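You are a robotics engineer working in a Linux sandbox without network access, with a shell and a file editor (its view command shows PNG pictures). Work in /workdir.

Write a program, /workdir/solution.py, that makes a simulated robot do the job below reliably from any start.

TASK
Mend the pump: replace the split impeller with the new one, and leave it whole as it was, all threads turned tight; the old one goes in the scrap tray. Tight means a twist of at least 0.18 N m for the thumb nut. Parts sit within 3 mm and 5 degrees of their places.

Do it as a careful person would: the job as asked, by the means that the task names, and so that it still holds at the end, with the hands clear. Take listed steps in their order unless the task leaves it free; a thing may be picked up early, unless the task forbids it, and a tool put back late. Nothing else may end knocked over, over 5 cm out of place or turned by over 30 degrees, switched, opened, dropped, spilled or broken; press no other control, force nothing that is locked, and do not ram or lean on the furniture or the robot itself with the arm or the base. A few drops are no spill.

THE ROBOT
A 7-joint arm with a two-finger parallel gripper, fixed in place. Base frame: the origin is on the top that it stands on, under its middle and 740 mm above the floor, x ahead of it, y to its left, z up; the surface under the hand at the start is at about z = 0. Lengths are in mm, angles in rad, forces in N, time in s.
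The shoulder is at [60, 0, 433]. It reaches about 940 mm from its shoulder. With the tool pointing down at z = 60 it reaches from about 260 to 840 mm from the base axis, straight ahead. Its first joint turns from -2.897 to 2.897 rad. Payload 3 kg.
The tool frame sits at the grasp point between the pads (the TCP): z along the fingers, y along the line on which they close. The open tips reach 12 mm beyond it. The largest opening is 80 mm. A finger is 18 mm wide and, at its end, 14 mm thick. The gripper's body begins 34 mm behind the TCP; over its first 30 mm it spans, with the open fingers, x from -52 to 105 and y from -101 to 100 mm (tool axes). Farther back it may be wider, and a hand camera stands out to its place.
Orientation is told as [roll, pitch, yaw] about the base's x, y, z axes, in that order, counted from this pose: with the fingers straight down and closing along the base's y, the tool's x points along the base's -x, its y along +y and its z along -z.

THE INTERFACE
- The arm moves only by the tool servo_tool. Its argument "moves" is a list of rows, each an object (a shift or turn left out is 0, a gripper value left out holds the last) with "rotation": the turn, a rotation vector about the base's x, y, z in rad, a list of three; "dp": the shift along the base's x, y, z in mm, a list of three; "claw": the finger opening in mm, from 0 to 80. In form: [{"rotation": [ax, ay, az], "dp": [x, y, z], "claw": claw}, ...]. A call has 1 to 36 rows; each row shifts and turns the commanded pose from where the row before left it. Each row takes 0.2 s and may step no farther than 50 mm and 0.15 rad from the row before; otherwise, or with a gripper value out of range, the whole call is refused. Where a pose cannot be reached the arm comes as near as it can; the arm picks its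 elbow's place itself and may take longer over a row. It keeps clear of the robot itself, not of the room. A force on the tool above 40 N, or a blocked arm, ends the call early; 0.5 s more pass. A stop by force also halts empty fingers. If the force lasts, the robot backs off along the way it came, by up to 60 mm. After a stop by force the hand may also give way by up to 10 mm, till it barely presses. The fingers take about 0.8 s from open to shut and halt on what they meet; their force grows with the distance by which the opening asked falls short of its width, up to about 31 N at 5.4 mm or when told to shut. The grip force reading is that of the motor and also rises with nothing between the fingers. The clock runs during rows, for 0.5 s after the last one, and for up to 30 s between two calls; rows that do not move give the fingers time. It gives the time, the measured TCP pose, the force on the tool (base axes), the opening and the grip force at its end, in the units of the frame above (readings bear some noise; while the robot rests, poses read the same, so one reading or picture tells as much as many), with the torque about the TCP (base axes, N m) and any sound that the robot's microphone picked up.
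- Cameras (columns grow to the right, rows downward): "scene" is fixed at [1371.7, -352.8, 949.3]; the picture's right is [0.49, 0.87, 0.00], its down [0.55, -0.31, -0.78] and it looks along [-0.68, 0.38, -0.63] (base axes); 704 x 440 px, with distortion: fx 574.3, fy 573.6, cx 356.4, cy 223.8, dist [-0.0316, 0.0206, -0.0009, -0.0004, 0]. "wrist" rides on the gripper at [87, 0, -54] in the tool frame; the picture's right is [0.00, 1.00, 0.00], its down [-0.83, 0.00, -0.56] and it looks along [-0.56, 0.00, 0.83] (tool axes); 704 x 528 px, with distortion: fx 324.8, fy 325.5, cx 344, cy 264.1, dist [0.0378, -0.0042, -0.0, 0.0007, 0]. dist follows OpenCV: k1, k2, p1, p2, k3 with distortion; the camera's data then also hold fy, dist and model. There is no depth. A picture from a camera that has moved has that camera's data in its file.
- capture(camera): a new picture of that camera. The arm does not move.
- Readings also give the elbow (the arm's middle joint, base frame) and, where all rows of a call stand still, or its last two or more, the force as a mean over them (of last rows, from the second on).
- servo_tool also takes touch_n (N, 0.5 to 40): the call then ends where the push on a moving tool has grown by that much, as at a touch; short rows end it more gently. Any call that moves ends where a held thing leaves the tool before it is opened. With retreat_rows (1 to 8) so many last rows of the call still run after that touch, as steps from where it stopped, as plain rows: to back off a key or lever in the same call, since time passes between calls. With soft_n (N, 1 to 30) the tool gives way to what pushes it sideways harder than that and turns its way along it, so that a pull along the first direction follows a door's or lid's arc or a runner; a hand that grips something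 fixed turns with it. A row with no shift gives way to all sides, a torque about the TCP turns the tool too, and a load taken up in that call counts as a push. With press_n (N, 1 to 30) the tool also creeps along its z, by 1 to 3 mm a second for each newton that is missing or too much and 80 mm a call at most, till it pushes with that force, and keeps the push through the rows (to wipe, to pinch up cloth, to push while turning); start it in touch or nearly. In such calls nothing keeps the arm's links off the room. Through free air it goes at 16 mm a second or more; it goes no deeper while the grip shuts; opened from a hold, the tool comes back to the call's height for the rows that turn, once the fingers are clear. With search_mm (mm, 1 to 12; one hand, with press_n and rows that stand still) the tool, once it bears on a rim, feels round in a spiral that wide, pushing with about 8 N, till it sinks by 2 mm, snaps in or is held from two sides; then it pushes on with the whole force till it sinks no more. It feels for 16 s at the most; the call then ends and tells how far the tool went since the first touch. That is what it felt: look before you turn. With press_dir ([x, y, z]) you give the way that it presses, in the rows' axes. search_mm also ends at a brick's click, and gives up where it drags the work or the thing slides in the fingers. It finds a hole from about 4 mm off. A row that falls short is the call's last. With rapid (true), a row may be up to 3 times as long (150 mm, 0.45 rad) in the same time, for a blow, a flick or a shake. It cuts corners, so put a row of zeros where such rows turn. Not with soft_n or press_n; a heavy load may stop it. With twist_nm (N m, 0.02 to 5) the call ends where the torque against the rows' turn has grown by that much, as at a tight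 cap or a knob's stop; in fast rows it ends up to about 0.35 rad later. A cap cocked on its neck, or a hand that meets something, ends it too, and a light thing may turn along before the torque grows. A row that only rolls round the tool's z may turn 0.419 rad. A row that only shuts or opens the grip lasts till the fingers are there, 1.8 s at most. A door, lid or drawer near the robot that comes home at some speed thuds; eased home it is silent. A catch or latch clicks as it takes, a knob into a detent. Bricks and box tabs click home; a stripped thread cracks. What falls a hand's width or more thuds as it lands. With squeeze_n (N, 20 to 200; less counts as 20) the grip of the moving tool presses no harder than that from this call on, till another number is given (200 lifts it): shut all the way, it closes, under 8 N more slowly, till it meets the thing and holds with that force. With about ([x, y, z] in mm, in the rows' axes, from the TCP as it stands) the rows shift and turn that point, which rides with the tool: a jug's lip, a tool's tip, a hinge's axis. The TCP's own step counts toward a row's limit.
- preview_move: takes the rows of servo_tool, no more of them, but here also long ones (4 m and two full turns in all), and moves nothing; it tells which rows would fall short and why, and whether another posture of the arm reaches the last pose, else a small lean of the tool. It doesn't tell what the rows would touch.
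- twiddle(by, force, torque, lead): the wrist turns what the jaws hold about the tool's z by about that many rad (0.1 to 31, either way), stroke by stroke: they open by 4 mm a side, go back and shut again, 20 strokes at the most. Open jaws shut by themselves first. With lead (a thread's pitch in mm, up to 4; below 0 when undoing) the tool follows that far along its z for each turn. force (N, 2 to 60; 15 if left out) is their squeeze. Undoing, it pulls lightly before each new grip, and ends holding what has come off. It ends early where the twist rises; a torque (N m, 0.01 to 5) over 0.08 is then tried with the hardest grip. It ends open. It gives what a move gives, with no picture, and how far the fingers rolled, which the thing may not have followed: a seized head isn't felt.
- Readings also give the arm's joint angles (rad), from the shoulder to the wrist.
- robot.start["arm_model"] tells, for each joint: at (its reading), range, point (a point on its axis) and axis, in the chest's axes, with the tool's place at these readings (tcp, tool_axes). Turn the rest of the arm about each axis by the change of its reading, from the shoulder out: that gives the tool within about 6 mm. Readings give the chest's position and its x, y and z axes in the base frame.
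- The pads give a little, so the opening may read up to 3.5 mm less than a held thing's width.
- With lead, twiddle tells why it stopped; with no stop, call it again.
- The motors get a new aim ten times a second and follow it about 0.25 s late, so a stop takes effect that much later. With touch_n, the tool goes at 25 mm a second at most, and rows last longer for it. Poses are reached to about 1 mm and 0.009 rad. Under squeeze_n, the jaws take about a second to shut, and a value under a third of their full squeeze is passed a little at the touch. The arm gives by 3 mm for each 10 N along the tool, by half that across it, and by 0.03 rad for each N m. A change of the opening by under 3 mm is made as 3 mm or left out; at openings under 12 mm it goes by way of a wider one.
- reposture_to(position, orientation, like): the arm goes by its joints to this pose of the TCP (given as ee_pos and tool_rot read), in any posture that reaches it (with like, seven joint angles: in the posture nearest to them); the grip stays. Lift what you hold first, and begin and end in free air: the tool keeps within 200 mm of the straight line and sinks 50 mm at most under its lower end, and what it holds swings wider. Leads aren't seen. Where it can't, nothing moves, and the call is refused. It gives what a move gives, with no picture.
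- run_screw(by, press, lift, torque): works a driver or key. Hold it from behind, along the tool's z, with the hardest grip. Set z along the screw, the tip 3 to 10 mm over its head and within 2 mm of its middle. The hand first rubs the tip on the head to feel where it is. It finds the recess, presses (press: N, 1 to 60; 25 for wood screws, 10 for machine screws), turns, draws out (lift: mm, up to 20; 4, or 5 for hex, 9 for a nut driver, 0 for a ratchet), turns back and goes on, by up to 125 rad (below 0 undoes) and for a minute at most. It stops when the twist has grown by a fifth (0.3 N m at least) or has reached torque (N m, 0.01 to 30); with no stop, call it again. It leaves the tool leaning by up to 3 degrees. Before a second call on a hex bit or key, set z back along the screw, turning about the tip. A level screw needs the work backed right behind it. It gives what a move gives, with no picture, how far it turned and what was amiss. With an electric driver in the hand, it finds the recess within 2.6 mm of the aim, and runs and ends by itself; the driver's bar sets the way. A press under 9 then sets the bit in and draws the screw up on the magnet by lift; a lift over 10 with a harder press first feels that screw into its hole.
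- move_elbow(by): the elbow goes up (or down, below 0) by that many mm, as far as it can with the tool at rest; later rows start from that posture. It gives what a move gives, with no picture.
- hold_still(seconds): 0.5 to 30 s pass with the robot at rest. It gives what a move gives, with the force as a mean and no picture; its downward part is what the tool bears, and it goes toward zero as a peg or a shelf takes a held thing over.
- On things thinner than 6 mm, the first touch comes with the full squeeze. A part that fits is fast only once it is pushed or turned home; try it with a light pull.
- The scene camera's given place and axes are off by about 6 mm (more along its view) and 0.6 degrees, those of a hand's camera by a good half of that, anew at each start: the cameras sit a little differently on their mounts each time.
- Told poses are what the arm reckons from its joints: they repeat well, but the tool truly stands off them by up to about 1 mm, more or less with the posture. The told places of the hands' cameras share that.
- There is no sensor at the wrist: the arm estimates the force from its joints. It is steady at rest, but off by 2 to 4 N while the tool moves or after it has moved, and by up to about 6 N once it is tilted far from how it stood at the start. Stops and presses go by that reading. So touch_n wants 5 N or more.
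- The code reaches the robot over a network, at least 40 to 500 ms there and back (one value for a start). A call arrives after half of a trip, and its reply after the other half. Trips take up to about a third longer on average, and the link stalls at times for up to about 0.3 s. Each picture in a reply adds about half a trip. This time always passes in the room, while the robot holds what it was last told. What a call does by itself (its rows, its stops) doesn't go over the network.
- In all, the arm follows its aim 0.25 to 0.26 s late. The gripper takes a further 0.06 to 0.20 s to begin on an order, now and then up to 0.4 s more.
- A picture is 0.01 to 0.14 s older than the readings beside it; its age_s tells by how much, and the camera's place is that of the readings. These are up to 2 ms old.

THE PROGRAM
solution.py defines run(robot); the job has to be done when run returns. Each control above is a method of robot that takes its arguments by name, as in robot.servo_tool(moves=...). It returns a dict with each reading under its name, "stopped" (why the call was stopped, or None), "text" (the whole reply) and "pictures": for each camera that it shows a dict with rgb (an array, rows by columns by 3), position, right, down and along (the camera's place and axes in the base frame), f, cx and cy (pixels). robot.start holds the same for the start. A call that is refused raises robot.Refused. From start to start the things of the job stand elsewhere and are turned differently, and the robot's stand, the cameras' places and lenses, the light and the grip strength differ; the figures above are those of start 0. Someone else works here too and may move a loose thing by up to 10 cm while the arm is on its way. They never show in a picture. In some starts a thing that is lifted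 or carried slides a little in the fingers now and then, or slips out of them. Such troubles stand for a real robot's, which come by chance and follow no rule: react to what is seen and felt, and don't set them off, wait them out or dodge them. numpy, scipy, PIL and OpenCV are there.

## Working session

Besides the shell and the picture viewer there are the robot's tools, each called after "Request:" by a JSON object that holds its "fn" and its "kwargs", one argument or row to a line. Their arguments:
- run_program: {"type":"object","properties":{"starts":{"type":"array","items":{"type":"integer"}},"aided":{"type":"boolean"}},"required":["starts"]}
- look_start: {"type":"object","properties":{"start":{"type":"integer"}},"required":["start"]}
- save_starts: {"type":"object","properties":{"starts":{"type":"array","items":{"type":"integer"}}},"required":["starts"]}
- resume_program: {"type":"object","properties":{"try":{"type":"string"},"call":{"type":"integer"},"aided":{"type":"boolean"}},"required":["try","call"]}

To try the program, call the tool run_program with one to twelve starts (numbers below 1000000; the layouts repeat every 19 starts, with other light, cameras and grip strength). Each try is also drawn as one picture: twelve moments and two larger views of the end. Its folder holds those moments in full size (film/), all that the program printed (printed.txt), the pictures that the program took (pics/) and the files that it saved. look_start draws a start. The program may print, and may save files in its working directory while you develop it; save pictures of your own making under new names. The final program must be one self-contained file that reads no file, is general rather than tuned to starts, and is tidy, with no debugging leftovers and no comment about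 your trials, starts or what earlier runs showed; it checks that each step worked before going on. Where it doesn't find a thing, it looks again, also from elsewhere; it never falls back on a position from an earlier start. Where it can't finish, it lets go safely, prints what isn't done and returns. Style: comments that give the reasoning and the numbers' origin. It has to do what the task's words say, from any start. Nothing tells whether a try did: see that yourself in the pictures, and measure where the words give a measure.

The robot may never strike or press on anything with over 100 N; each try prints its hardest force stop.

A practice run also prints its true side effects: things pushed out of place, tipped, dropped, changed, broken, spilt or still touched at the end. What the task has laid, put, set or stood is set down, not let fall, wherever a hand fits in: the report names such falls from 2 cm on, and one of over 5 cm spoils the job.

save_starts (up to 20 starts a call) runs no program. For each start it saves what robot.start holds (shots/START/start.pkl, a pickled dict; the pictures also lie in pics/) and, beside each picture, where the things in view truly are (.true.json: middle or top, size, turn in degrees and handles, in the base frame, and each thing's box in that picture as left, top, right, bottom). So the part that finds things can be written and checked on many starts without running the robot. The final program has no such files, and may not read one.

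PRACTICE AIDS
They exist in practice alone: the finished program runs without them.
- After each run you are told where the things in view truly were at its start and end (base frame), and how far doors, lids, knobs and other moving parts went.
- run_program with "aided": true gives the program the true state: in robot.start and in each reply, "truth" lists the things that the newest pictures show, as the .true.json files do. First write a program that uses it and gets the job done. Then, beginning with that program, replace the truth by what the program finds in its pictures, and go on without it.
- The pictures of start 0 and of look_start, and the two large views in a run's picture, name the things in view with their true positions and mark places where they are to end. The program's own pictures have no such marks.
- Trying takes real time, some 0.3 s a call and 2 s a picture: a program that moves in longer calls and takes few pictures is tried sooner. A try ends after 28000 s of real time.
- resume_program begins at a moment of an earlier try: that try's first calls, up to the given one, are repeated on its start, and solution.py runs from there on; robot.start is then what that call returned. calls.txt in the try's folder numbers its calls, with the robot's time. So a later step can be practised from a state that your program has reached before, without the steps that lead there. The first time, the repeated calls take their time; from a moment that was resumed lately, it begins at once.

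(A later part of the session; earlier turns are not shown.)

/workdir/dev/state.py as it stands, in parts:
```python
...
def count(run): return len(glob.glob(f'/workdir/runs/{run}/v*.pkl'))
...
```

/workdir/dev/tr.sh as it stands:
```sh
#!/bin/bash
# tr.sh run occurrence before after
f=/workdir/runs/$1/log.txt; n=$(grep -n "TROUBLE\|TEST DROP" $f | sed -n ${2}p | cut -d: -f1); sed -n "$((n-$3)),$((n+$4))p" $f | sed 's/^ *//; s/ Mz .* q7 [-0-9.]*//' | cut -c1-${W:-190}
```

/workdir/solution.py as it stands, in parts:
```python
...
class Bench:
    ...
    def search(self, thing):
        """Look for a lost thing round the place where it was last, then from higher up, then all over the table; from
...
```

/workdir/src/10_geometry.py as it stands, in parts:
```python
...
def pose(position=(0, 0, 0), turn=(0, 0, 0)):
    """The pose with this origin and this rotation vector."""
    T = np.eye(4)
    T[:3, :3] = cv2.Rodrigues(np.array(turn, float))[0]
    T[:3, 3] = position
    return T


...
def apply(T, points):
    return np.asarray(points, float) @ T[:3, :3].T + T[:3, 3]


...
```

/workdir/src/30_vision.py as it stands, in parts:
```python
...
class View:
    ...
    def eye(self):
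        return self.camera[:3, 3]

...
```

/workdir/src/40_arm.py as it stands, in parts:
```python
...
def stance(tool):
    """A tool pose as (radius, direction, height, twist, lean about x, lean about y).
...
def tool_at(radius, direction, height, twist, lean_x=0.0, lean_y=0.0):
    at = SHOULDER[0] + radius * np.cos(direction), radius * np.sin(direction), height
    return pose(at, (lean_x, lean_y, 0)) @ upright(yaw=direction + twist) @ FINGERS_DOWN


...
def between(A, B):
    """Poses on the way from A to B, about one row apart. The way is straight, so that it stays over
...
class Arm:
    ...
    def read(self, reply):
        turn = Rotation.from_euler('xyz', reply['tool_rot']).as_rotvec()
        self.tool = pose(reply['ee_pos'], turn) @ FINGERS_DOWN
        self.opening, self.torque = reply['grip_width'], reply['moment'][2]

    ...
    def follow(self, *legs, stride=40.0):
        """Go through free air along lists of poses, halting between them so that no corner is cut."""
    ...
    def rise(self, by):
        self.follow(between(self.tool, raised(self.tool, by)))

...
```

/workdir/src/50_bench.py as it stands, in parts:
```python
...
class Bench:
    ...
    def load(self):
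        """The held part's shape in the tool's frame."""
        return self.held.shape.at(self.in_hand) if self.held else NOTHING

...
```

```bash
cd /workdir; grep -n "TROUBLE\|^take_off\|^put_on\|^throw\|SPOT\|choose_g" runs/034_start1003/log.txt | cut -c1-190 | head -40; echo; dev/tr.sh 034_start1003 2 14 14 | cut -c1-260
```

```text
24:  SPOT scrap tray views 8 fallen False -> True [489.   11.8  -1.4] yaw 147.0 tilt 0.0 cpu 2.3
25:  SPOT new impeller views 8 fallen False -> True [493.3 153.7  -0.3] yaw -0.4 tilt 0.0 cpu 2.5
26:take_off(thumb nut) call 16 t 38.3
82:    choose_goal(.) -> [380. -85.   0.] yaw 0.0 tilt 0.0
92:      choose_goal(.) -> [380. -85.   0.] yaw -0.0 tilt 0.0
101:take_off(thumb nut) call 59 t 160.8
158:    choose_goal(.) -> [590. 110.   0.] yaw -140.0 tilt 0.0
168:      choose_goal(.) -> [590. 110.   0.] yaw -140.0 tilt 0.0
177:take_off(inlet cover) call 103 t 276.4
180:      choose_grasp(inlet cover) -> [ 0.  0. 20.] yaw 15.0 tilt 180.0 w 26.5
189:      !! TROUBLE the fingers did not get round the inlet cover
202:  SPOT inlet cover views 4 fallen True -> True [349.7 144.4  96.3] yaw -0.2 tilt 0.0 cpu 21.6
210:take_off(inlet cover) call 120 t 308.8
213:      choose_grasp(inlet cover) -> [ 0.  0. 20.] yaw -165.0 tilt 180.0 w 26.5
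226:    choose_goal(.) -> [655.  35.   0.] yaw -20.0 tilt 0.0
248:      choose_goal(.) -> [655.  35.   0.] yaw -20.0 tilt 0.0
257:take_off(pump chamber) call 136 t 361.0
260:      choose_grasp(pump chamber) -> [ 0.  0. 22.] yaw -135.0 tilt 180.0 w 52
274:    choose_goal(.) -> [630. -75.   0.] yaw -60.0 tilt 0.0
284:      choose_goal(.) -> [630. -75.   0.] yaw -60.0 tilt 0.0
293:throw_out(split impeller) call 153 t 394.8
296:      choose_grasp(split impeller) -> [ 0.   0.  26.6] yaw -150.0 tilt 180.0 w 14
311:    choose_goal(.) -> [489.3  10.5   2.5] yaw -60.0 tilt 0.0
374:      choose_goal(.) -> [489.3  10.5   2.5] yaw -60.0 tilt 0.0
388:put_on(new impeller) call 171 t 428.4
391:      choose_grasp(new impeller) -> [ 0.   0.  26.6] yaw -30.0 tilt 180.0 w 14
430:  choose_goal(([6])) -> [349.6 144.6  72.8] yaw 59.8 tilt 0.0
435:        !! TROUBLE the arm did not get where it was sent (out of reach)
438:put_on(new impeller) call 185 t 457.1
440:    choose_goal(.) -> [ 55. 375.   0.] yaw 120.0 tilt 0.0
443:      !! TROUBLE the arm did not get where it was sent (out of reach)
446:put_on(new impeller) call 187 t 467.4
448:    choose_goal(.) -> [ 55. 375.   0.] yaw 120.0 tilt 0.0
451:      !! TROUBLE the arm did not get where it was sent (out of reach)
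454:put_on(new impeller) call 189 t 473.0
456:    choose_goal(.) -> [ 55. 375.   0.] yaw 120.0 tilt 0.0
459:      !! TROUBLE the arm did not get where it was sent (out of reach)
462:put_on(new impeller) call 191 t 478.6
464:    choose_goal(.) -> [ 55. 375.   0.] yaw 120.0 tilt 0.0
467:      !! TROUBLE the arm did not get where it was sent (out of reach)

~fit 0.43 moved [-1.3  4.1 -0. ] [-0.  -0.  -1.7]
~fit 0.49 moved [ 0.2  0.2 -0.1] [-0.  -0.   1.4]
~fit 0.40 moved [-0.   0.1 -0. ] [-0.  -0.  -0.6]
~fit 0.43 moved [-0.1  0.1 -0. ] [-0.  -0.  -2.1]
match(new impeller) -> [493.  153.7  -0.1] yaw 0.2 tilt 0.0
>180  3 [-0.7  0.6 -0.4]  -> [493.1, 154.2, 26.0] [0.009, 0.002, 2.618] w 31.0 F [2.7, 0.9, 0.1]
>181  3 [-0.1 -0.5  0.5]  -> [492.8, 153.8, 26.7] [-0.002, 0.003, 2.627] w 31.0 F [1.7, 1.6, -0.9]
>182  1 [0. 0. 0.]  -> [492.8, 153.8, 26.8] [-0.002, 0.003, 2.627] w 13.0 F [1.9, 1.0, -0.4]
>183  3 [ 0.  0. 10.] {'touch_n': 16} -> [492.7, 153.6, 37.1] [0.0, 0.003, 2.627] w 13.0 F [1.8, 1.7, -2.1]
choose_goal(([6])) -> [349.6 144.6  72.8] yaw 59.8 tilt 0.0
seat(new impeller, [ 0.  0. 73.] yaw 60.0 tilt 0.0) call 183 t 450.3
offer(new impeller, [ 0.  0. 73.] yaw 60.0 tilt 0.0) call 183 t 450.3
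carry(new impeller, [349.6 144.6  72.8] yaw 59.8 tilt 0.0, 25.40) call 183 t 450.3
>184  19 [-143.3   -9.2   88. ]  -> [349.8, 145.6, 145.6] [-0.002, -0.002, -2.621] w 13.0 F [3.2, 1.0, -0.8] ## out of reach, approached as far as the arm can: row 17 (row 17: joint 3, 7 at 
!! TROUBLE the arm did not get where it was sent (out of reach)
back_off(new impeller) call 184 t 454.9
>185  7 [ 0.   0.  34.4] {'touch_n': 20} -> [349.5, 145.3, 180.1] [-0.002, -0.002, -2.621] w 12.8 F [1.7, 1.8, -2.2]
put_on(new impeller) call 185 t 457.1
park(new impeller) call 185 t 457.1
choose_goal(.) -> [ 55. 375.   0.] yaw 120.0 tilt 0.0
carry(new impeller, [ 55. 375.   0.] yaw 120.0 tilt 0.0, 70) call 185 t 457.1
>186  35 [-294.5  229.5  -83.2]  -> [54.8, 375.1, 126.2] [0.009, 0.002, -1.566] w 12.8 F [1.8, 1.2, 0.1] ## out of reach, approached as far as the arm can: row 32 (row 32: joint 3, 7 at its 
!! TROUBLE the arm did not get where it was sent (out of reach)
back_off(new impeller) call 186 t 464.5
>187  11 [ 0.   0.  53.8] {'touch_n': 20} -> [54.5, 374.8, 179.7] [0.003, -0.004, -1.565] w 12.8 F [1.3, 0.7, -1.7]
put_on(new impeller) call 187 t 467.4
park(new impeller) call 187 t 467.4
choose_goal(.) -> [ 55. 375.   0.] yaw 120.0 tilt 0.0
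carry(new impeller, [ 55. 375.   0.] yaw 120.0 tilt 0.0, 70) call 187 t 467.4
```

```bash
cd /workdir; cat dev/study1.txt dev/study2.txt | wc -l; cat dev/study1.txt dev/study2.txt | grep "A False" | cut -c5- | sed 's/thumb //; s/start//'
```

```text
149
41 nut 78 [78. 32.  9.] A False B False D 22/30/p-30 D7 39/60/p30 36s
41 nut 78 [ 18. -52.   9.] A False B True D 36/60/p-30 D7 51/60/p-30 49s
41 new impeller 125 [-13.  85.   0.] A False B False D 27/60/p0 D7 27/60/p0 57s
63 nut 180 [-37. -45.   9.] A False B False D None D7 None 248s
63 nut 78 [105.  44.   0.] A False B False D 7/20/p0 D7 7/20/p0 49s
48 nut 78 [-70. -20.   9.] A False B True D 35/60/p-30 D7 46/60/p-30 39s
48 nut 78 [-72. -44.   9.] A False B True D 42/60/p-30 D7 51/60/p-30 63s
48 nut 78 [-108.  -19.    0.] A False B True D 60/60/p-30 D7 60/60/p-15 12s
59 nut 78 [56. -3.  9.] A False B False D None D7 49/60/p30 86s
59 nut 78 [-28. 120.   0.] A False B True D 14/60/p15 D7 14/60/p0 18s
59 nut 78 [  6. -75.   0.] A False B False D 34/60/p-30 D7 49/60/p-30 144s
58 nut 78 [-23.  94.   0.] A False B False D None D7 9/60/p30 33s
58 nut 0 [ -9. -47.   9.] A False B False D None D7 None 170s
58 nut 78 [  37. -116.    0.] A False B True D 55/60/p0 D7 55/60/p0 8s
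58 nut 180 [62. 42.  9.] A False B True D None D7 None 131s
58 nut 78 [-32. -76.   0.] A False B False D 44/60/p-30 D7 52/60/p-30 56s
58 new impeller 0 [77. 10.  9.] A False B True D None D7 None 84s
65 nut 78 [-102.   56.    0.] A False B True D 47/60/p0 D7 47/60/p0 15s
65 nut 78 [96. 20.  0.] A False B False D 36/60/p-15 D7 36/60/p-15 58s
62 nut 0 [-19.  99.   0.] A False B False D None D7 None 83s
62 nut 78 [-68. -19.   9.] A False B False D None D7 24/60/p-15 116s
64 nut 78 [-31.  44.   9.] A False B True D 45/60/p-30 D7 56/60/p-30 53s
62 nut 78 [47. 34.  9.] A False B True D None D7 39/60/p-30 91s
61 nut 78 [-62.  13.   9.] A False B False D None D7 None 190s
56 nut 78 [121. -26.   0.] A False B True D 60/60/p15 D7 60/60/p0 13s
58 nut 78 [64. 24.  9.] A False B False D None D7 None 112s
58 nut 78 [-39. 112.   0.] A False B False D 8/30/p-15 D7 8/30/p-15 97s
58 new impeller 0 [31. 53.  9.] A False B True D None D7 None 227s
48 nut 78 [75. 81.  0.] A False B True D 51/60/p30 D7 51/60/p0 59s
48 nut 78 [-55. 104.   0.] A False B False D 19/60/p0 D7 19/60/p0 53s
48 nut 78 [83. 67.  0.] A False B False D 51/60/p30 D7 51/60/p0 50s
48 new impeller 125 [70. 75.  0.] A False B False D 49/60/p-15 D7 49/60/p0 34s
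47 nut 78 [-46.  51.   9.] A False B False D 52/60/p-30 D7 57/60/p-30 70s
47 nut 78 [-17.  82.   0.] A False B True D 6/30/p-15 D7 36/60/p30 38s
65 nut 78 [71.  1.  9.] A False B True D 19/30/p-30 D7 50/60/p30 74s
65 nut 78 [52. 18.  9.] A False B False D None D7 7/10/p30 151s
65 new impeller 55 [50. 68.  0.] A False B False D 26/30/p-30 D7 45/60/p30 54s
54 nut 78 [-5. 76.  0.] A False B True D 33/60/p-30 D7 46/60/p-30 45s
54 nut 78 [79. 24.  9.] A False B True D 26/30/p-30 D7 59/60/p30 42s
60 nut 78 [76. 52.  9.] A False B False D None D7 55/60/p30 62s
60 nut 78 [ -40. -108.    0.] A False B False D 60/60/p-30 D7 60/60/p15 49s
53 nut 0 [-110.    9.    0.] A False B True D None D7 None 21s
```

```bash
cd /workdir; grep "q3" runs/034_start1003/log.txt | sed 's/^ *//; s/ F \[[^]]*\] Mz [-0-9.]*//' | awk '{print}' | cut -c1-230 | awk 'NR>=95 && NR<=175' | grep -v "^>[0-9]*  [13] " | cut -c1-250
```

```text
>112  11 [ 0.  0. 54.] {'touch_n': 20} -> [350.6, 145.5, 179.7] [0.009, -0.007, -2.89] w 42.9 q3 2.098 q7 -2.936
>113  8 [4.4 4.5 0.3]  -> [354.9, 150.1, 180.2] [0.002, 0.002, -2.711] w 42.9 q3 2.133 q7 -3.19
>115  18 [ 0.1 -0.1 -0.2]  -> [354.6, 149.2, 179.5] [-0.007, -0.005, 2.045] w 42.9 q3 1.88 q7 -1.913
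>117  18 [0.4 0.8 0.5]  -> [354.7, 150.5, 179.7] [0.007, 0.0, 0.469] w 42.9 q3 1.794 q7 -0.712
>119  18 [ 0.3 -0.5  0.3]  -> [354.9, 150.9, 180.5] [0.002, -0.002, -1.085] w 42.9 q3 1.749 q7 0.696
>122  16 [ -5.2  -6.5 -19.2]  -> [350.2, 145.1, 161.0] [-0.004, 0.003, 0.26] w 42.9 q3 1.986 q7 -0.621
>125  8 [  0.4   0.  -30.3] {'touch_n': 12} -> [349.9, 144.4, 115.8] [0.002, -0.003, 0.26] w 42.9 q3 2.274 q7 -0.881
>129  7 [ 0.   0.  24.4] {'touch_n': 16} -> [349.5, 144.2, 141.0] [0.0, -0.003, 0.26] w 24.6 q3 2.159 q7 -0.756
>130  29 [ 305.2 -109.3  -50.8]  -> [656.0, 34.1, 90.4] [-0.002, -0.002, -0.087] w 24.6 q3 2.283 q7 -0.534
>132  7 [ -1.5   1.  -55.8]  -> [654.7, 35.1, 34.5] [0.0, 0.0, -0.092] w 24.6 q3 2.361 q7 -0.555
>133  7 [ -0.2   0.  -15.4] {'touch_n': 12} -> [654.9, 35.5, 20.6] [0.0, 0.0, -0.092] w 24.6 q3 2.377 q7 -0.557
>134  2 [0. 0. 1.]  -> [654.4, 35.4, 20.2] [0.0, -0.002, -0.092] w 43.7 q3 2.379 q7 -0.56
>135  4 [-0.  0. 45.]  -> [654.5, 35.6, 64.7] [0.0, -0.002, -0.092] w 43.7 q3 2.328 q7 -0.539
>138  17 [-304.7  109.1   72.9]  -> [349.4, 143.9, 138.4] [0.005, -0.004, 0.784] w 68.6 q3 2.299 q7 -1.253
>142  8 [ -0.3   0.  -30.4] {'touch_n': 12} -> [349.6, 144.5, 91.6] [0.002, 0.002, 0.775] w 68.6 q3 2.478 q7 -1.478
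>146  13 [ 0.   0.  50.5] {'touch_n': 16} -> [349.3, 144.1, 143.3] [0.002, 0.002, 0.783] w 49.9 q3 2.262 q7 -1.199
>147  33 [ 280.9 -219.1  -50.8]  -> [630.9, -74.5, 92.4] [-0.002, 0.0, -0.258] w 49.9 q3 2.271 q7 -0.585
>149  7 [ -1.6  -0.  -55.4]  -> [629.3, -74.5, 36.8] [0.006, 0.0, -0.258] w 49.9 q3 2.372 q7 -0.621
>150  7 [  0.   -0.  -15.3] {'touch_n': 12} -> [629.2, -74.3, 22.7] [0.0, 0.002, -0.258] w 49.9 q3 2.368 q7 -0.627
>151  2 [0. 0. 1.]  -> [629.3, -74.3, 22.6] [0.0, 0.003, -0.258] w 69.0 q3 2.368 q7 -0.625
>152  4 [ 0.  0. 45.]  -> [628.9, -74.4, 67.5] [0.0, 0.003, -0.258] w 69.0 q3 2.297 q7 -0.607
>155  20 [-279.2  218.8   77.5]  -> [349.3, 144.2, 145.3] [0.0, 0.006, 0.522] w 31.0 q3 2.201 q7 -0.935
>159  8 [ -0.1   0.2 -30.4] {'touch_n': 12} -> [350.1, 144.9, 99.4] [-0.002, 0.002, 0.522] w 31.0 q3 2.426 q7 -1.189
>164  5 [ 0.   0.  19.4] {'touch_n': 16} -> [349.5, 144.5, 118.3] [0.007, 0.005, 0.522] w 13.1 q3 2.353 q7 -1.103
>165  24 [ 139.4 -134.4  -19.3]  -> [488.8, 9.9, 99.7] [0.003, 0.0, -0.529] w 13.1 q3 2.241 q7 -0.394
>167  7 [ -0.6   1.4 -56.1]  -> [487.6, 11.6, 43.3] [0.005, 0.009, -0.538] w 13.1 q3 2.377 q7 -0.471
>168  7 [  0.6  -0.3 -15.2] {'touch_n': 12} -> [488.4, 10.9, 30.2] [0.011, 0.003, -0.544] w 13.1 q3 2.402 q7 -0.494
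>169  2 [0. 0. 1.]  -> [488.5, 10.6, 29.4] [0.011, 0.003, -0.544] w 31.0 q3 2.402 q7 -0.494
>170  4 [ 0.  0. 45.]  -> [488.4, 11.1, 73.4] [0.011, 0.003, -0.544] w 31.0 q3 2.32 q7 -0.428
>173  30 [  4.7 142.6  -2.2]  -> [493.6, 153.2, 72.0] [-0.002, -0.005, 2.618] w 31.0 q3 2.601 q7 -3.101
>178  8 [  0.4  -0.9 -29.8] {'touch_n': 12} -> [493.7, 153.1, 26.9] [-0.002, -0.005, 2.627] w 31.0 q3 2.597 q7 -3.236
>184  19 [-143.3   -9.2   88. ]  -> [349.8, 145.6, 145.6] [-0.002, -0.002, -2.621] w 13.0 q3 2.855 q7 -3.639 ## out of reach, approached as far as the arm can: row 17 (row 17: joint 3, 7 at its end (1 is at the shoulder); short by
>185  7 [ 0.   0.  34.4] {'touch_n': 20} -> [349.5, 145.3, 180.1] [-0.002, -0.002, -2.621] w 12.8 q3 2.456 q7 -3.211
>186  35 [-294.5  229.5  -83.2]  -> [54.8, 375.1, 126.2] [0.009, 0.002, -1.566] w 12.8 q3 2.871 q7 -3.622 ## out of reach, approached as far as the arm can: row 32 (row 32: joint 3, 7 at its end (1 is at the shoulder); short by 15
>187  11 [ 0.   0.  53.8] {'touch_n': 20} -> [54.5, 374.8, 179.7] [0.003, -0.004, -1.565] w 12.8 q3 2.519 q7 -3.334
>188  12 [  0.5  -0.  -82.8]  -> [54.6, 375.9, 126.1] [0.007, 0.002, -1.565] w 12.8 q3 2.861 q7 -3.643 ## out of reach, approached as far as the arm can: row 9 (row 9: joint 3, 7 at its end (1 is at the shoulder); short by 15.0 mm
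>189  11 [ 0.   0.  53.9] {'touch_n': 20} -> [54.8, 375.2, 179.7] [0.007, 0.002, -1.564] w 12.8 q3 2.485 q7 -3.341
>190  12 [  0.2  -0.4 -82.8]  -> [55.0, 375.8, 126.4] [0.002, -0.003, -1.565] w 12.8 q3 2.84 q7 -3.663 ## out of reach, approached as far as the arm can: row 9 (row 9: joint 3, 7 at its end (1 is at the shoulder); short by 15.0 mm
>191  11 [ 0.   0.  53.6] {'touch_n': 20} -> [54.4, 375.6, 179.9] [0.002, -0.005, -1.564] w 12.8 q3 2.477 q7 -3.356
>192  12 [  0.6  -0.8 -83. ]  -> [54.9, 376.0, 126.6] [0.005, 0.002, -1.572] w 12.8 q3 2.836 q7 -3.662 ## out of reach, approached as far as the arm can: row 9 (row 9: joint 3, 7 at its end (1 is at the shoulder); short by 15.0 mm
>193  11 [ 0.   0.  53.4] {'touch_n': 20} -> [54.9, 374.8, 179.6] [0.005, 0.0, -1.572] w 12.8 q3 2.461 q7 -3.353
>194  12 [  0.1  -0.  -82.7]  -> [55.1, 375.9, 126.6] [0.004, 0.0, -1.564] w 12.8 q3 2.847 q7 -3.663 ## out of reach, approached as far as the arm can: row 9 (row 9: joint 3, 7 at its end (1 is at the shoulder); short by 15.0 mm a
>195  11 [ 0.   0.  53.4] {'touch_n': 20} -> [54.9, 375.5, 179.8] [0.0, -0.005, -1.564] w 12.8 q3 2.482 q7 -3.363
>196  12 [  0.1  -0.7 -82.9]  -> [54.6, 375.9, 126.4] [0.005, 0.002, -1.564] w 12.8 q3 2.847 q7 -3.663 ## out of reach, approached as far as the arm can: row 9 (row 9: joint 3, 7 at its end (1 is at the shoulder); short by 15.0 mm
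>197  11 [ 0.   0.  53.6] {'touch_n': 20} -> [54.2, 375.0, 180.2] [0.005, 0.0, -1.564] w 12.8 q3 2.471 q7 -3.353
>198  12 [  0.8  -0.2 -83.3]  -> [55.4, 375.6, 126.1] [0.004, 0.0, -1.572] w 12.8 q3 2.862 q7 -3.643 ## out of reach, approached as far as the arm can: row 9 (row 9: joint 3, 7 at its end (1 is at the shoulder); short by 15.0 mm a
>199  11 [ 0.   0.  53.9] {'touch_n': 20} -> [54.7, 375.6, 179.7] [0.004, 0.0, -1.571] w 12.8 q3 2.494 q7 -3.339
>200  12 [  0.3  -0.8 -82.8]  -> [54.8, 374.9, 126.1] [0.004, 0.0, -1.562] w 12.8 q3 2.854 q7 -3.663 ## out of reach, approached as far as the arm can: row 9 (row 9: joint 3, 7 at its end (1 is at the shoulder); short by 15.0 mm a
>201  11 [ 0.   0.  53.9] {'touch_n': 20} -> [54.6, 374.7, 179.5] [0.004, 0.0, -1.562] w 12.8 q3 2.478 q7 -3.353
>202  12 [  0.4   0.1 -82.6]  -> [55.0, 376.0, 125.0] [0.004, -0.007, -1.569] w 12.8 q3 2.843 q7 -3.656 ## out of reach, approached as far as the arm can: row 9 (row 9: joint 3, 7 at its end (1 is at the shoulder); short by 14.0 m
>203  11 [ 0.  0. 55.] {'touch_n': 20} -> [54.4, 375.5, 180.0] [0.003, -0.007, -1.567] w 12.8 q3 2.477 q7 -3.348
>204  12 [  0.6  -0.7 -83.1]  -> [55.1, 375.8, 126.5] [0.009, -0.004, -1.569] w 12.8 q3 2.838 q7 -3.643 ## out of reach, approached as far as the arm can: row 9 (row 9: joint 3, 7 at its end (1 is at the shoulder); short by 16.0 m
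>205  11 [ 0.   0.  53.5] {'touch_n': 20} -> [55.1, 375.8, 179.6] [0.007, -0.004, -1.568] w 12.8 q3 2.468 q7 -3.342
>206  12 [ -0.1  -1.  -82.7]  -> [54.9, 375.8, 126.7] [0.003, 0.0, -1.567] w 12.8 q3 2.841 q7 -3.663 ## out of reach, approached as far as the arm can: row 9 (row 9: joint 3, 7 at its end (1 is at the shoulder); short by 16.0 mm a
>207  11 [ 0.   0.  53.3] {'touch_n': 20} -> [54.6, 374.9, 179.1] [0.003, -0.002, -1.566] w 12.8 q3 2.475 q7 -3.358
>208  12 [  0.4  -0.1 -82.2]  -> [54.8, 375.6, 126.2] [0.003, -0.002, -1.566] w 12.8 q3 2.843 q7 -3.663 ## out of reach, approached as far as the arm can: row 9 (row 9: joint 3, 7 at its end (1 is at the shoulder); short by 15.0 m
>209  7 [ -0.    0.  173.8]  -> [55.1, 375.5, 300.5] [0.002, -0.006, -1.567] w 12.8 q3 2.423 q7 -2.854
```

```bash
cd /workdir; python3 - <<'EOF'
import pickle
d=pickle.load(open('shots/0/start.pkl','rb'))
print(d['arm_model'])
EOF
for f in runs/03[34]*/log.txt runs/02[4-7]*/log.txt; do python3 - $f <<'EOF'
import sys,re
s=open(sys.argv[1]).read(); q=[float(x) for x in re.findall(r'q3 ([-0-9.]+)',s)]; r=[float(x) for x in re.findall(r'q7 ([-0-9.]+)',s)]
if q: print(sys.argv[1][5:-8].replace('_start',':'), f'{min(q):.1f}..{max(q):.1f}', f'{min(r):.1f}..{max(r):.1f}', s.count('## out of reach'), end=' | ')
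EOF
done
```

```text
{'at': [-0.01082, -0.27803, -0.00611, 2.56145, -0.00035, 0.85835, -0.01326], 'range': [[-2.86234, 2.86234], [-1.72788, 1.72788], [-2.86234, 2.86234], [0.10472, 3.03687], [-2.86234, 2.86234], [-0.57596, 3.12414], [-3.64774, 2.07694]], 'point': [[60.0, 0.0, 0.0], [60.0, 0.0, 0.0], [-26.7, 0.9, 303.9], [52.6, -0.4, 326.5], [397.0, -5.9, 137.9], [397.0, -5.9, 137.9], [485.0, -7.2, 30.9]], 'axis': [[0.0, 0.0, 1.0], [0.0109, 0.9999, 0.0], [-0.2745, 0.003, 0.9616], [0.0167, 0.9999, 0.0017], [0.7566, -0.0116, -0.6538], [0.0165, 0.9999, 0.0013], [-0.0001, 0.0013, -1.0]], 'slides': [False, False, False, False, False, False, False], 'tcp': [485.0, -7.0, -69.1], 'tool_axes': [[-1.0, 0.0031, 0.0001], [0.0031, 1.0, 0.0013], [-0.0001, 0.0013, -1.0]]}
033:107 -1.1..0.8 -3.1..1.7 0 | 033:115 -0.6..1.0 -3.1..2.1 0 | 033:136 -1.0..1.0 -3.2..1.6 0 | 033:157 -0.6..0.9 -3.1..1.6 0 | 033:163 -2.3..0.9 -3.5..1.7 0 | 033:166 -0.3..0.8 -3.1..1.6 0 | 033:168 -0.8..2.1 -3.1..1.7 0 | 033:174 -0.9..0.4 -3.2..1.4 0 | 033:179 -2.3..-0.3 -2.6..2.1 0 | 033:180 -0.5..0.7 -3.1..1.6 0 | 033:55 -0.6..0.9 -3.1..1.6 0 | 033:56 -1.1..0.5 -3.2..1.6 0 | 034:1000 -0.2..1.0 -3.1..1.6 0 | 034:1001 -0.6..1.1 -3.1..1.6 0 | 034:1002 -1.7..0.4 -3.2..1.4 0 | 034:1003 -0.7..2.9 -3.7..1.5 14 | 034:1004 -1.1..0.3 -3.2..1.5 0 | 034:1005 -1.0..0.4 -3.2..1.6 0 | 034:1006 -0.5..1.0 -3.1..1.6 0 | 034:1007 -1.3..0.3 -3.6..1.6 0 | 034:1008 -0.3..0.9 -3.1..1.6 0 | 034:1009 -0.7..0.9 -3.1..1.6 0 | 034:1010 -0.9..0.7 -3.2..1.6 0 | 034:1011 -0.5..0.8 -3.1..1.6 0 | 024:13 -0.2..1.2 -3.1..1.7 0 | 024:14 -1.6..0.1 -3.6..1.6 1 | 024:15 -2.5..2.2 -3.5..1.4 21 | 024:16 -1.2..0.4 -3.5..1.5 0 | 024:17 -0.4..1.1 -3.1..1.6 0 | 024:18 -0.5..1.0 -3.1..1.6 0 | 024:23 -1.1..1.2 -3.4..1.6 0 | 024:25 -1.1..0.2 -3.2..1.5 0 | 024:38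 -1.0..0.3 -3.2..1.5 0 | 024:39 -0.6..0.5 -3.1..1.5 0 | 024:7 -1.0..0.5 -3.2..1.5 0 | 024:8 -2.5..-0.2 -2.6..2.1 0 | 025:15 -0.7..0.7 -2.8..1.6 0 | 026:40 -0.9..1.0 -3.1..1.6 0 | 026:41 -1.2..1.7 -3.3..2.1 0 | 026:42 -1.1..0.3 -3.2..1.4 0 | 026:43 -0.6..1.1 -3.1..1.6 0 | 026:45 -1.3..0.2 -3.4..1.5 0 | 026:46 -1.3..2.6 -3.5..2.0 0 | 026:47 -0.7..1.0 -3.1..1.6 0 | 026:48 -1.4..0.9 -3.3..1.6 0 | 026:49 -0.2..1.0 -3.2..1.6 0 | 026:50 -0.4..1.4 -3.1..2.0 0 | 026:52 -0.2..1.9 -3.1..1.6 0 | 026:53 -0.9..0.8 -3.0..1.6 0 | 027:54 -0.9..1.5 -3.1..1.9 0 | 027:55 -0.0..2.5 -3.3..1.5 0 | 027:56 -1.1..2.6 -3.3..1.8 0 | 027:57 -1.2..1.0 -3.2..1.6 0 | 027:58 -0.4..0.9 -3.1..1.6 0 | 027:59 -1.2..1.0 -3.1..1.6 0 | 027:60 -0.9..0.8 -3.2..1.6 0 | 027:61 -0.1..2.2 -3.1..1.8 0 | 027:62 -1.3..0.2 -3.4..1.5 0 | 027:63 -1.1..0.3 -3.3..2.1 1 | 027:64 -1.3..1.2 -3.6..1.8 0 | 027:65 -0.9..1.1 -3.2..1.7 0 | 
```

```bash
cd /workdir; grep "q3" runs/034_start1003/log.txt | sed 's/^ *//; s/ F \[[^]]*\] Mz [-0-9.]*//' | head -96 | python3 -c "
import sys,re
last=9
for l in sys.stdin:
    q=float(re.search(r'q3 ([-0-9.]+)',l).group(1))
    if abs(q-last)>0.12: print(l.strip()[:200])
    last=q
"; sed -n 177,192p runs/034_start1003/log.txt | cut -c1-200; grep -l "move_elbow\|reposture" runs/*/solution.py
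```

```text
>1  15 [-62.1   6.4  64.2]  -> [410.0, 195.4, 379.8] [0.0, -0.003, -1.042] w 80.0 q3 0.232 q7 1.468
>3  18 [ 0.  -0.4  0.2]  -> [409.7, 195.2, 380.3] [0.0, 0.007, 0.504] w 80.0 q3 0.003 q7 0.002
>5  18 [ 0.3 -0.2 -0.3]  -> [409.6, 195.4, 380.0] [-0.004, -0.003, 2.082] w 80.0 q3 -0.257 q7 -1.48
>7  18 [ 0.4 -0.4  0. ]  -> [409.4, 195.4, 380.2] [0.005, 0.0, -2.67] w 80.0 q3 -0.515 q7 -2.892
>9  12 [ -54.4  -45.4 -165.2]  -> [355.0, 150.1, 215.3] [-0.002, -0.003, -2.712] w 80.0 q3 -0.651 q7 -2.908
>11  18 [ 0.  -0.1 -0.3]  -> [355.4, 150.3, 214.9] [0.005, 0.002, 2.038] w 80.0 q3 -0.386 q7 -1.454
>13  18 [-0.4 -0.3  0.1]  -> [355.0, 149.9, 214.3] [-0.003, -0.002, 0.47] w 80.0 q3 -0.133 q7 0.049
>15  18 [0.  0.1 0.7]  -> [355.2, 149.9, 215.1] [-0.004, -0.002, -1.082] w 80.0 q3 0.105 q7 1.527
>26  10 [-0.1  0.1 -0. ]  -> [378.2, 173.1, 131.5] [0.004, 0.0, 2.881] w 24.6 q3 0.471 q7 -1.696
>27  9 [0. 0. 0.]  -> [378.3, 172.6, 132.4] [-0.001, 0.003, -0.312] w 42.7 q3 -0.005 q7 0.784
>28  10 [-0.3  0.2  0.1]  -> [377.6, 173.3, 132.3] [0.005, -0.005, 2.881] w 25.0 q3 0.499 q7 -1.702
>29  9 [0. 0. 0.]  -> [377.6, 172.6, 132.5] [0.005, 0.0, -0.324] w 42.9 q3 0.007 q7 0.801
>30  10 [0.4 0.2 0.5]  -> [378.4, 173.1, 133.0] [-0.005, 0.0, 2.892] w 25.0 q3 0.492 q7 -1.709
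>31  10 [0. 0. 0.]  -> [378.0, 172.7, 133.5] [-0.001, -0.004, -0.333] w 42.9 q3 -0.019 q7 0.826
>32  10 [ 0.   0.1 -0. ]  -> [377.9, 173.1, 133.3] [0.002, -0.002, 2.897] w 24.6 q3 0.494 q7 -1.721
>33  10 [0. 0. 0.]  -> [378.5, 173.0, 133.7] [0.002, 0.003, -0.316] w 42.7 q3 0.01 q7 0.796
>34  10 [-0.5 -0.2  0.3]  -> [379.0, 173.0, 134.2] [-0.005, 0.0, 2.894] w 24.8 q3 0.501 q7 -1.714
>35  10 [0. 0. 0.]  -> [377.4, 172.8, 134.1] [0.0, 0.002, -0.34] w 42.9 q3 -0.002 q7 0.829
>36  10 [0.6 0.  0.4]  -> [378.4, 173.3, 134.6] [-0.002, -0.005, 2.9] w 24.8 q3 0.525 q7 -1.733
>37  10 [0. 0. 0.]  -> [378.6, 173.1, 134.8] [-0.007, -0.005, -0.328] w 42.9 q3 -0.03 q7 0.845
>38  10 [-0.6 -0.3  0.2]  -> [378.2, 173.0, 135.3] [0.005, 0.0, 2.892] w 24.8 q3 0.52 q7 -1.716
>39  10 [0. 0. 0.]  -> [377.3, 172.4, 135.3] [0.007, 0.0, -0.325] w 42.9 q3 0.016 q7 0.822
>40  10 [0.7 0.4 0.2]  -> [378.0, 173.0, 135.7] [-0.002, 0.003, 2.89] w 24.6 q3 0.508 q7 -1.71
>41  10 [0. 0. 0.]  -> [377.9, 173.1, 136.1] [-0.002, 0.004, -0.328] w 42.9 q3 0.007 q7 0.836
>42  10 [ 0.1 -0.3 -0.1]  -> [377.5, 173.1, 135.9] [-0.003, -0.005, 2.895] w 25.0 q3 0.538 q7 -1.73
>43  10 [0. 0. 0.]  -> [377.8, 172.9, 136.1] [0.0, -0.007, -0.331] w 42.9 q3 -0.014 q7 0.852
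>44  10 [ 0.2 -0.1  0.5]  -> [377.8, 173.1, 137.0] [-0.004, 0.005, 2.906] w 24.8 q3 0.506 q7 -1.728
>45  10 [0. 0. 0.]  -> [378.4, 172.6, 136.9] [-0.002, 0.003, -0.335] w 42.9 q3 0.007 q7 0.834
>46  10 [-0.4  0.2  0.2]  -> [378.3, 173.1, 137.3] [-0.004, 0.002, 2.89] w 24.8 q3 0.517 q7 -1.728
>47  10 [0. 0. 0.]  -> [377.8, 172.8, 137.4] [0.005, 0.003, -0.325] w 42.9 q3 0.024 q7 0.813
>48  10 [0.2 0.  0.2]  -> [378.6, 173.0, 138.0] [-0.004, -0.007, 2.894] w 24.8 q3 0.56 q7 -1.74
>49  10 [0. 0. 0.]  -> [378.3, 172.9, 137.5] [-0.007, 0.0, -0.331] w 42.9 q3 0.0 q7 0.869
>50  10 [-0.3 -0.1  0.5]  -> [378.0, 173.1, 138.6] [0.004, 0.002, 2.897] w 24.8 q3 0.552 q7 -1.728
>53  25 [   1.9 -257.7  -52.8]  -> [380.2, -85.1, 99.7] [-0.003, -0.002, 2.103] w 24.8 q3 -0.014 q7 -1.504
>55  7 [  0.6  -0.4 -55.7]  -> [380.8, -84.9, 43.9] [-0.003, 0.0, 2.103] w 24.8 q3 -0.422 q7 -1.302
>58  4 [ 0.  0. 45.]  -> [380.5, -86.3, 75.8] [0.002, 0.002, 2.098] w 42.9 q3 -0.187 q7 -1.319
>61  27 [-48.1 207.7 100.8]  -> [331.9, 121.7, 176.5] [0.0, -0.002, -0.396] w 42.9 q3 1.368 q7 0.475
>63  3 [ -3.3  -1.9 -15. ]  -> [329.1, 119.2, 161.5] [0.002, -0.002, -0.396] w 42.9 q3 2.314 q7 0.351
>65  8 [ -7.1  -3.3 -29.9] {'touch_n': 12} -> [321.1, 117.2, 132.3] [-0.003, 0.0, -0.396] w 42.9 q3 2.506 q7 -0.197
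>71  9 [0. 0. 0.]  -> [321.7, 115.8, 132.2] [0.0, -0.002, -0.41] w 42.9 q3 2.272 q7 -0.241
>72  10 [0.5 0.5 0.4]  -> [321.0, 116.8, 132.5] [0.002, -0.005, 2.819] w 24.8 q3 2.424 q7 -3.428
>73  10 [0. 0. 0.]  -> [322.2, 116.1, 132.5] [0.0, 0.002, -0.403] w 42.9 q3 2.262 q7 -0.246
>74  10 [-0.   0.2  0.6]  -> [320.8, 116.8, 133.6] [0.002, -0.002, 2.812] w 24.8 q3 2.421 q7 -3.416
>75  10 [0. 0. 0.]  -> [322.2, 116.9, 133.2] [0.002, -0.003, -0.407] w 42.9 q3 2.255 q7 -0.239
>76  10 [-0.  -0.6  0.4]  -> [321.7, 116.4, 133.7] [0.003, -0.003, 2.815] w 24.8 q3 2.428 q7 -3.409
>77  10 [0. 0. 0.]  -> [322.0, 115.7, 133.9] [-0.002, 0.003, -0.41] w 42.9 q3 2.239 q7 -0.223
>78  10 [0.2 0.6 0.2]  -> [321.1, 116.7, 134.6] [0.003, -0.004, 2.819] w 24.8 q3 2.419 q7 -3.403
>79  10 [0. 0. 0.]  -> [322.4, 116.5, 134.2] [0.0, -0.003, -0.407] w 42.9 q3 2.239 q7 -0.234
>80  10 [-0.2 -0.2  0.4]  -> [321.0, 116.5, 135.4] [0.002, 0.0, 2.814] w 24.8 q3 2.421 q7 -3.402
>81  10 [0. 0. 0.]  -> [321.8, 116.2, 135.0] [0.002, 0.002, -0.407] w 42.9 q3 2.224 q7 -0.23
>82  10 [0.4 0.1 0.1]  -> [320.8, 116.7, 135.6] [0.0, -0.002, 2.814] w 25.0 q3 2.41 q7 -3.403
>83  10 [0. 0. 0.]  -> [322.8, 116.9, 135.2] [0.0, -0.002, -0.405] w 42.9 q3 2.218 q7 -0.225
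>84  10 [-0.6 -0.6  0.5]  -> [321.0, 116.4, 136.0] [0.002, -0.002, 2.815] w 24.6 q3 2.396 q7 -3.4
>85  10 [0. 0. 0.]  -> [322.0, 115.6, 135.9] [0.0, 0.0, -0.414] w 42.7 q3 2.206 q7 -0.215
>86  10 [0.2 0.7 0.3]  -> [321.4, 116.5, 136.5] [-0.002, 0.0, 2.817] w 24.8 q3 2.416 q7 -3.407
>87  10 [0. 0. 0.]  -> [322.2, 116.3, 137.3] [-0.002, 0.0, -0.405] w 42.9 q3 2.194 q7 -0.209
>88  10 [-0.   0.  -0.6]  -> [320.9, 116.7, 136.7] [0.002, -0.002, 2.82] w 24.8 q3 2.402 q7 -3.396
>89  10 [0. 0. 0.]  -> [322.1, 116.7, 136.8] [-0.002, 0.002, -0.41] w 42.9 q3 2.187 q7 -0.206
>90  10 [ 0.1 -0.4  0.4]  -> [321.5, 116.6, 137.2] [0.005, -0.002, 2.816] w 24.8 q3 2.386 q7 -3.37
>91  10 [0. 0. 0.]  -> [322.0, 116.3, 137.2] [0.005, -0.002, -0.412] w 42.9 q3 2.185 q7 -0.227
>92  10 [0.2 0.  0.5]  -> [321.6, 116.7, 138.4] [0.0, -0.007, 2.815] w 25.0 q3 2.382 q7 -3.372
>93  10 [0. 0. 0.]  -> [322.6, 116.5, 138.2] [-0.002, 0.0, -0.41] w 42.9 q3 2.168 q7 -0.197
>94  10 [-0.4 -0.2 -0.1]  -> [321.4, 116.4, 138.3] [0.002, -0.004, 2.824] w 25.0 q3 2.381 q7 -3.379
>97  26 [268.5  -5.9 -53.2]  -> [590.8, 109.3, 99.2] [-0.001, -0.002, 2.717] w 25.0 q3 2.436 q7 -3.19
>105  15 [-238.8   34.6   87.1]  -> [351.1, 143.9, 161.3] [0.0, 0.0, -2.882] w 42.9 q3 2.295 q7 -3.499
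>107  3 [ -1.3   0.7 -15.1]  -> [349.8, 145.2, 145.8] [0.0, 0.0, -2.882] w 42.9 q3 2.489 q7 -3.662
>110  8 [  0.1   0.8 -30.9] {'touch_n': 12} -> [350.7, 145.2, 125.9] [0.007, -0.007, -2.89] w 42.9 q3 2.864 q7 -3.651 ## out of reach, approached as far as the arm can: row 7 (row 7: joint 3, 7 at its
>112  11 [ 0.  0. 54.] {'touch_n': 20} -> [350.6, 145.5, 179.7] [0.009, -0.007, -2.89] w 42.9 q3 2.098 q7 -2.936
take_off(inlet cover) call 103 t 276.4
  pick(inlet cover, ()) call 103 t 276.4
    reach(inlet cover, .) call 103 t 276.4
      choose_grasp(inlet cover) -> [ 0.  0. 20.] yaw 15.0 tilt 180.0 w 26.5
      >104  1 [0. 0. 0.]  -> [589.4, 109.9, 74.0] [0.0, 0.007, 2.725] w 42.9 F [1.6, 1.8, -1.4] Mz -0.13 q3 2.489 q7 -3.224
      >105  15 [-238.8   34.6   87.1]  -> [351.1, 143.9, 161.3] [0.0, 0.0, -2.882] w 42.9 F [2.5, 1.0, 0.4] Mz -0.14 q3 2.295 q7 -3.499
      LOOK 17 (call 106)
      ~fit 0.78 moved [-0.8  0.2  0.1] [ 0.  -0.   0.1]
      >107  3 [ -1.3   0.7 -15.1]  -> [349.8, 145.2, 145.8] [0.0, 0.0, -2.882] w 42.9 F [1.8, 1.2, 0.9] Mz -0.05 q3 2.489 q7 -3.662
      >108  3 [-0.  -0.6  0.4]  -> [349.8, 145.2, 145.8] [0.0, 0.0, -2.882] w 42.9 F [1.7, 1.2, 0.9] Mz -0.07 q3 2.489 q7 -3.662
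      >109  3 [-0.  -0.6  0.4]  -> [349.7, 143.8, 147.1] [0.0, 0.0, -2.882] w 42.9 F [2.1, 1.6, 0.6] Mz -0.28 q3 2.48 q7 -3.658
      >110  8 [  0.1   0.8 -30.9] {'touch_n': 12} -> [350.7, 145.2, 125.9] [0.007, -0.007, -2.89] w 42.9 F [1.1, 0.9, 2.4] Mz -0.1 q3 2.864 q7 -3.651 ## out of reach, approached as far as the arm can:
      !! TROUBLE the fingers did not get round the inlet cover
back_off(inlet cover) call 110 t 288.1
  >111  1 [0. 0. 0.]  -> [350.7, 145.3, 126.0] [0.007, -0.007, -2.89] w 42.9 F [1.0, 0.9, 2.3] Mz -0.1 q3 2.864 q7 -3.651
  >112  11 [ 0.  0. 54.] {'touch_n': 20} -> [350.6, 145.5, 179.7] [0.009, -0.007, -2.89] w 42.9 F [1.9, 0.8, -1.1] Mz -0.11 q3 2.098 q7 -2.936
runs/014_start1/solution.py
runs/014_start15/solution.py
runs/015_start19/solution.py
runs/015_start21/solution.py
runs/015_start22/solution.py
runs/015_start23/solution.py
runs/015_start24/solution.py
runs/015_start25/solution.py
runs/015_start26/solution.py
runs/015_start27/solution.py
runs/015_start28/solution.py
runs/016_start29/solution.py
runs/016_start30/solution.py
runs/016_start31/solution.py
runs/016_start32/solution.py
runs/016_start33/solution.py
runs/016_start35/solution.py
runs/016_start36/solution.py
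runs/016_start37/solution.py
```

```bash
cd /workdir; grep -n -B6 -A6 "move_elbow\|reposture" runs/016_start37/solution.py | head -50; grep -h "move_elbow\|reposture" runs/01[456]*/calls.txt | head -5; head -c 1500 runs/034_start1003/calls.txt
```

```text
529-    def snap():
530-        o=robot.capture(camera='wrist'); log.append(dict(pic=o['pictures']['wrist'],tool=arm.tool,w=arm.opening,truth=o.get('truth')))
531-    go(raised(arm.tool,max(0,380-arm.tool[2,3])))
532-    q=arm.reply['joint angles']
533-    if abs(q[2])>0.25:
534-        s=stance(arm.tool)
535:        o=arm.call('reposture_to',position=arm.reply['ee_pos'],orientation=arm.reply['tool_rot'],like=[s[1],q[1],0,q[3],0,q[5],-s[3]]); print(q,o['joint angles'],o['time'],o['ee_pos'])
536-    for tw in (-1.55,0,1.57,3.14): go(tool_at(max(r,400),az,380,tw)); snap()
537-    for tw in (3.14,1.57,0,-1.55): go(tool_at(max(r,310),az,210,tw)); snap()
538-    pickle.dump(dict(log=log,start=robot.start),open('survey.pkl','wb'))
2 3.0 s move_elbow
2 2.4 s move_elbow
2 3.9 s reposture_to
1 4.1 s servo_tool
2 4.3 s capture
3 8.8 s servo_tool
4 9.0 s capture
5 13.5 s servo_tool
6 13.7 s capture
7 18.1 s servo_tool
8 18.3 s capture
9 24.4 s servo_tool
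10 24.6 s capture
11 29.0 s servo_tool
12 29.2 s capture
13 33.7 s servo_tool
14 33.9 s capture
15 38.3 s servo_tool
16 38.5 s capture
17 51.2 s servo_tool
18 54.6 s servo_tool
19 54.8 s capture
20 56.4 s servo_tool
21 57.7 s servo_tool
22 60.0 s servo_tool
23 60.2 s capture
24 61.8 s servo_tool
25 63.1 s servo_tool
26 67.0 s servo_tool
27 70.9 s servo_tool
28 74.0 s servo_tool
29 76.8 s servo_tool
30 79.9 s servo_tool
31 82.8 s servo_tool
32 86.8 s servo_tool
33 90.4 s servo_tool
34 93.5 s servo_tool
35 97.0 s servo_tool
36 100.2 s servo_tool
37 103.2 s servo_tool
38 106.5 s servo_tool
39 110.2 s servo_tool
40 113.3 s servo_tool
41 116.2 s servo_tool
42 119.3 s servo_tool
43 122.2 s servo_tool
44 125.7 s servo_tool
45 128.8 s servo_tool
46 131.9 s servo_tool
47 135.0 s servo_tool
48 138.2 s servo_tool
49 141.1 s servo_tool
50 144.2 s servo_tool
51 145.5 s servo_tool
52 146.6 s servo_tool
53 152.8 s servo_tool
54 153.0 s capture
55 155.5 s servo_tool
56 158.0 s servo_tool
57 159.3 s servo_tool
58 160.8 s servo_tool
59 161.0 s capture
60 162.5 s servo_tool
61 169.0 s servo_tool
62 169.2 s capture
63 171.2 s servo_tool
64 172.5 s servo_tool
65 174.8 s servo_tool
66 175.0 s capture
67 176.6 s servo_tool
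68 177.9 s servo_tool
69 179.2 s servo_tool
70 182.3 s servo_tool
71 186.3 s servo_tool
72 189.2 s servo_tool
73 192
```

```bash
cd /workdir; cat > solution.py <<'EOF'
EOF
cat src/[1-8]*.py > solution.py; cat >> solution.py <<'EOF'

def run(robot):
    np.set_printoptions(precision=2, suppress=True, linewidth=200)
    m = robot.start.get('arm_model'); arm = Arm(robot)
    print(list(robot.start.keys()))
    M = {'at': [-0.01082, -0.27803, -0.00611, 2.56145, -0.00035, 0.85835, -0.01326], 'point': [[60.0, 0.0, 0.0], [60.0, 0.0, 0.0], [-26.7, 0.9, 303.9], [52.6, -0.4, 326.5], [397.0, -5.9, 137.9], [397.0, -5.9, 137.9], [485.0, -7.2, 30.9]], 'axis': [[0.0, 0.0, 1.0], [0.0109, 0.9999, 0.0], [-0.2745, 0.003, 0.9616], [0.0167, 0.9999, 0.0017], [0.7566, -0.0116, -0.6538], [0.0165, 0.9999, 0.0013], [-0.0001, 0.0013, -1.0]], 'tcp': [485.0, -7.0, -69.1]}
    def fk(q):
        T = np.eye(4)
        for a, p, d in zip(M['axis'], M['point'], np.subtract(q, M['at'])): T = T @ pose(p, np.multiply(a, d)) @ pose(np.negative(p))
        return apply(T, M['tcp']) + (0, 0, 433)
    arm.rise(150)
    for r in (420, 470, 530, 600, 500):
        s = stance(arm.tool); arm.follow(between(arm.tool, tool_at(r, s[1], 380, s[3])))
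        o = robot.hold_still(seconds=0.5); print(r, o['joint angles'], o['elbow'], o['time'])
    q = o['joint angles']; s = stance(arm.tool)
    p = robot.reposture_to(position=o['ee_pos'], orientation=o['tool_rot'], like=[s[1], 0, 0, q[3], 0, q[5], -s[3]])
    print(p['text'])
    print(np.array([fk(x) for x in np.linspace(q, p['joint angles'], 7)]))
    arm.read(p); arm.rise(-50); print(arm.tool[:3, 3])
EOF
```

```text
(no output)
```

Request:
{"fn": "resume_program", "kwargs": {
  "try": "034_start1003",
  "call": 103
}}

```text
start 1003: the program ran to its end; ended at 298 s after 13 calls; force stops 0; side effects: none; picture: runs/035_start1003/film.png
truly, at the start (base frame, mm): new impeller middle [493.0, 154.0, 11.0], turned 120.0 degrees; pump chamber middle [357.0, 145.0, 83.0], turned 0.0 degrees; inlet cover middle [350.0, 145.0, 106.0], turned 0.0 degrees; thumb nut middle [378.0, 173.0, 118.0], turned 0.0 degrees; thumb nut middle [322.0, 117.0, 118.0], turned 0.0 degrees; scrap tray top [489.0, 12.0, 4.0], turned 146.0 degrees; pump leaflet middle [427.0, 392.0, 133.0], turned -12.0 degrees; scrap tray middle [489.0, 12.0, 15.0], turned 146.0 degrees; purple cotton reel middle [530.0, -105.0, 28.0], turned -1.0 degrees
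truly, at the end (base frame, mm): new impeller middle [493.0, 154.0, 11.0], turned 120.0 degrees; pump chamber middle [357.0, 145.0, 83.0], turned 0.0 degrees; inlet cover middle [350.0, 145.0, 107.0], turned 0.0 degrees; thumb nut middle [381.0, -86.0, 16.0], turned 178.0 degrees; thumb nut middle [591.0, 110.0, 16.0], turned -135.0 degrees; scrap tray top [489.0, 12.0, 4.0], turned 146.0 degrees; scrap tray middle [489.0, 12.0, 15.0], turned 146.0 degrees; purple cotton reel middle [530.0, -105.0, 28.0], turned -1.0 degrees; pump leaflet middle [427.0, 392.0, 133.0], turned -12.0 degrees
['stopped', 'text', 'time', 'ee_pos', 'tool_rot', 'contact_force', 'moment', 'grip_width', 'grasp_force', 'joint angles', 'elbow', 'chest position', 'chest axes', 'taken', 'pictures', 'arm_model']
420 [-0.848, -0.588, 1.007, 2.515, 0.572, 1.051, -2.962] [21.0, 150.0, 720.0] 282.1
470 [-1.012, -0.429, 1.166, 2.379, 0.473, 1.0, -2.876] [70.0, 127.0, 734.1] 284.9
530 [-1.405, -0.244, 1.567, 2.196, 0.293, 0.965, -2.73] [128.9, 89.1, 740.1] 287.6
600 [-1.888, -0.452, 1.974, 1.925, 0.48, 1.077, -2.838] [184.0, 135.1, 702.9] 290.3
500 [-1.127, -0.295, 1.29, 2.29, 0.344, 0.967, -2.773] [101.9, 97.0, 742.0] 293.2
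time: 296.3
ee_pos: [549.9, 101.8, 379.8]
tool_rot: [-0.003, 0.0, 2.726]
contact_force: [2.6, 1.1, 2.1]
moment: [-0.14, 0.24, -0.23]
grip_width: 42.9
grasp_force: 0.0
joint angles: [0.176, -0.08, 0.028, 2.306, 0.005, 0.916, -2.525]
elbow: [115.1, 12.0, 755.0]
chest position: [-0.0, 0.0, 432.9]
chest axes: [[1.0, 0.0, 0.0], [0.0, 1.0, 0.0], [0.0, 0.0, 1.0]]
[[549.55 101.51 379.81]
 [550.01 104.08 400.42]
 [549.95 104.96 411.76]
 [549.9  104.75 414.01]
 [549.92 103.99 408.13]
 [549.76 102.93 395.75]
 [549.17 101.48 379.03]]
[550.1 101.8 330. ]
```

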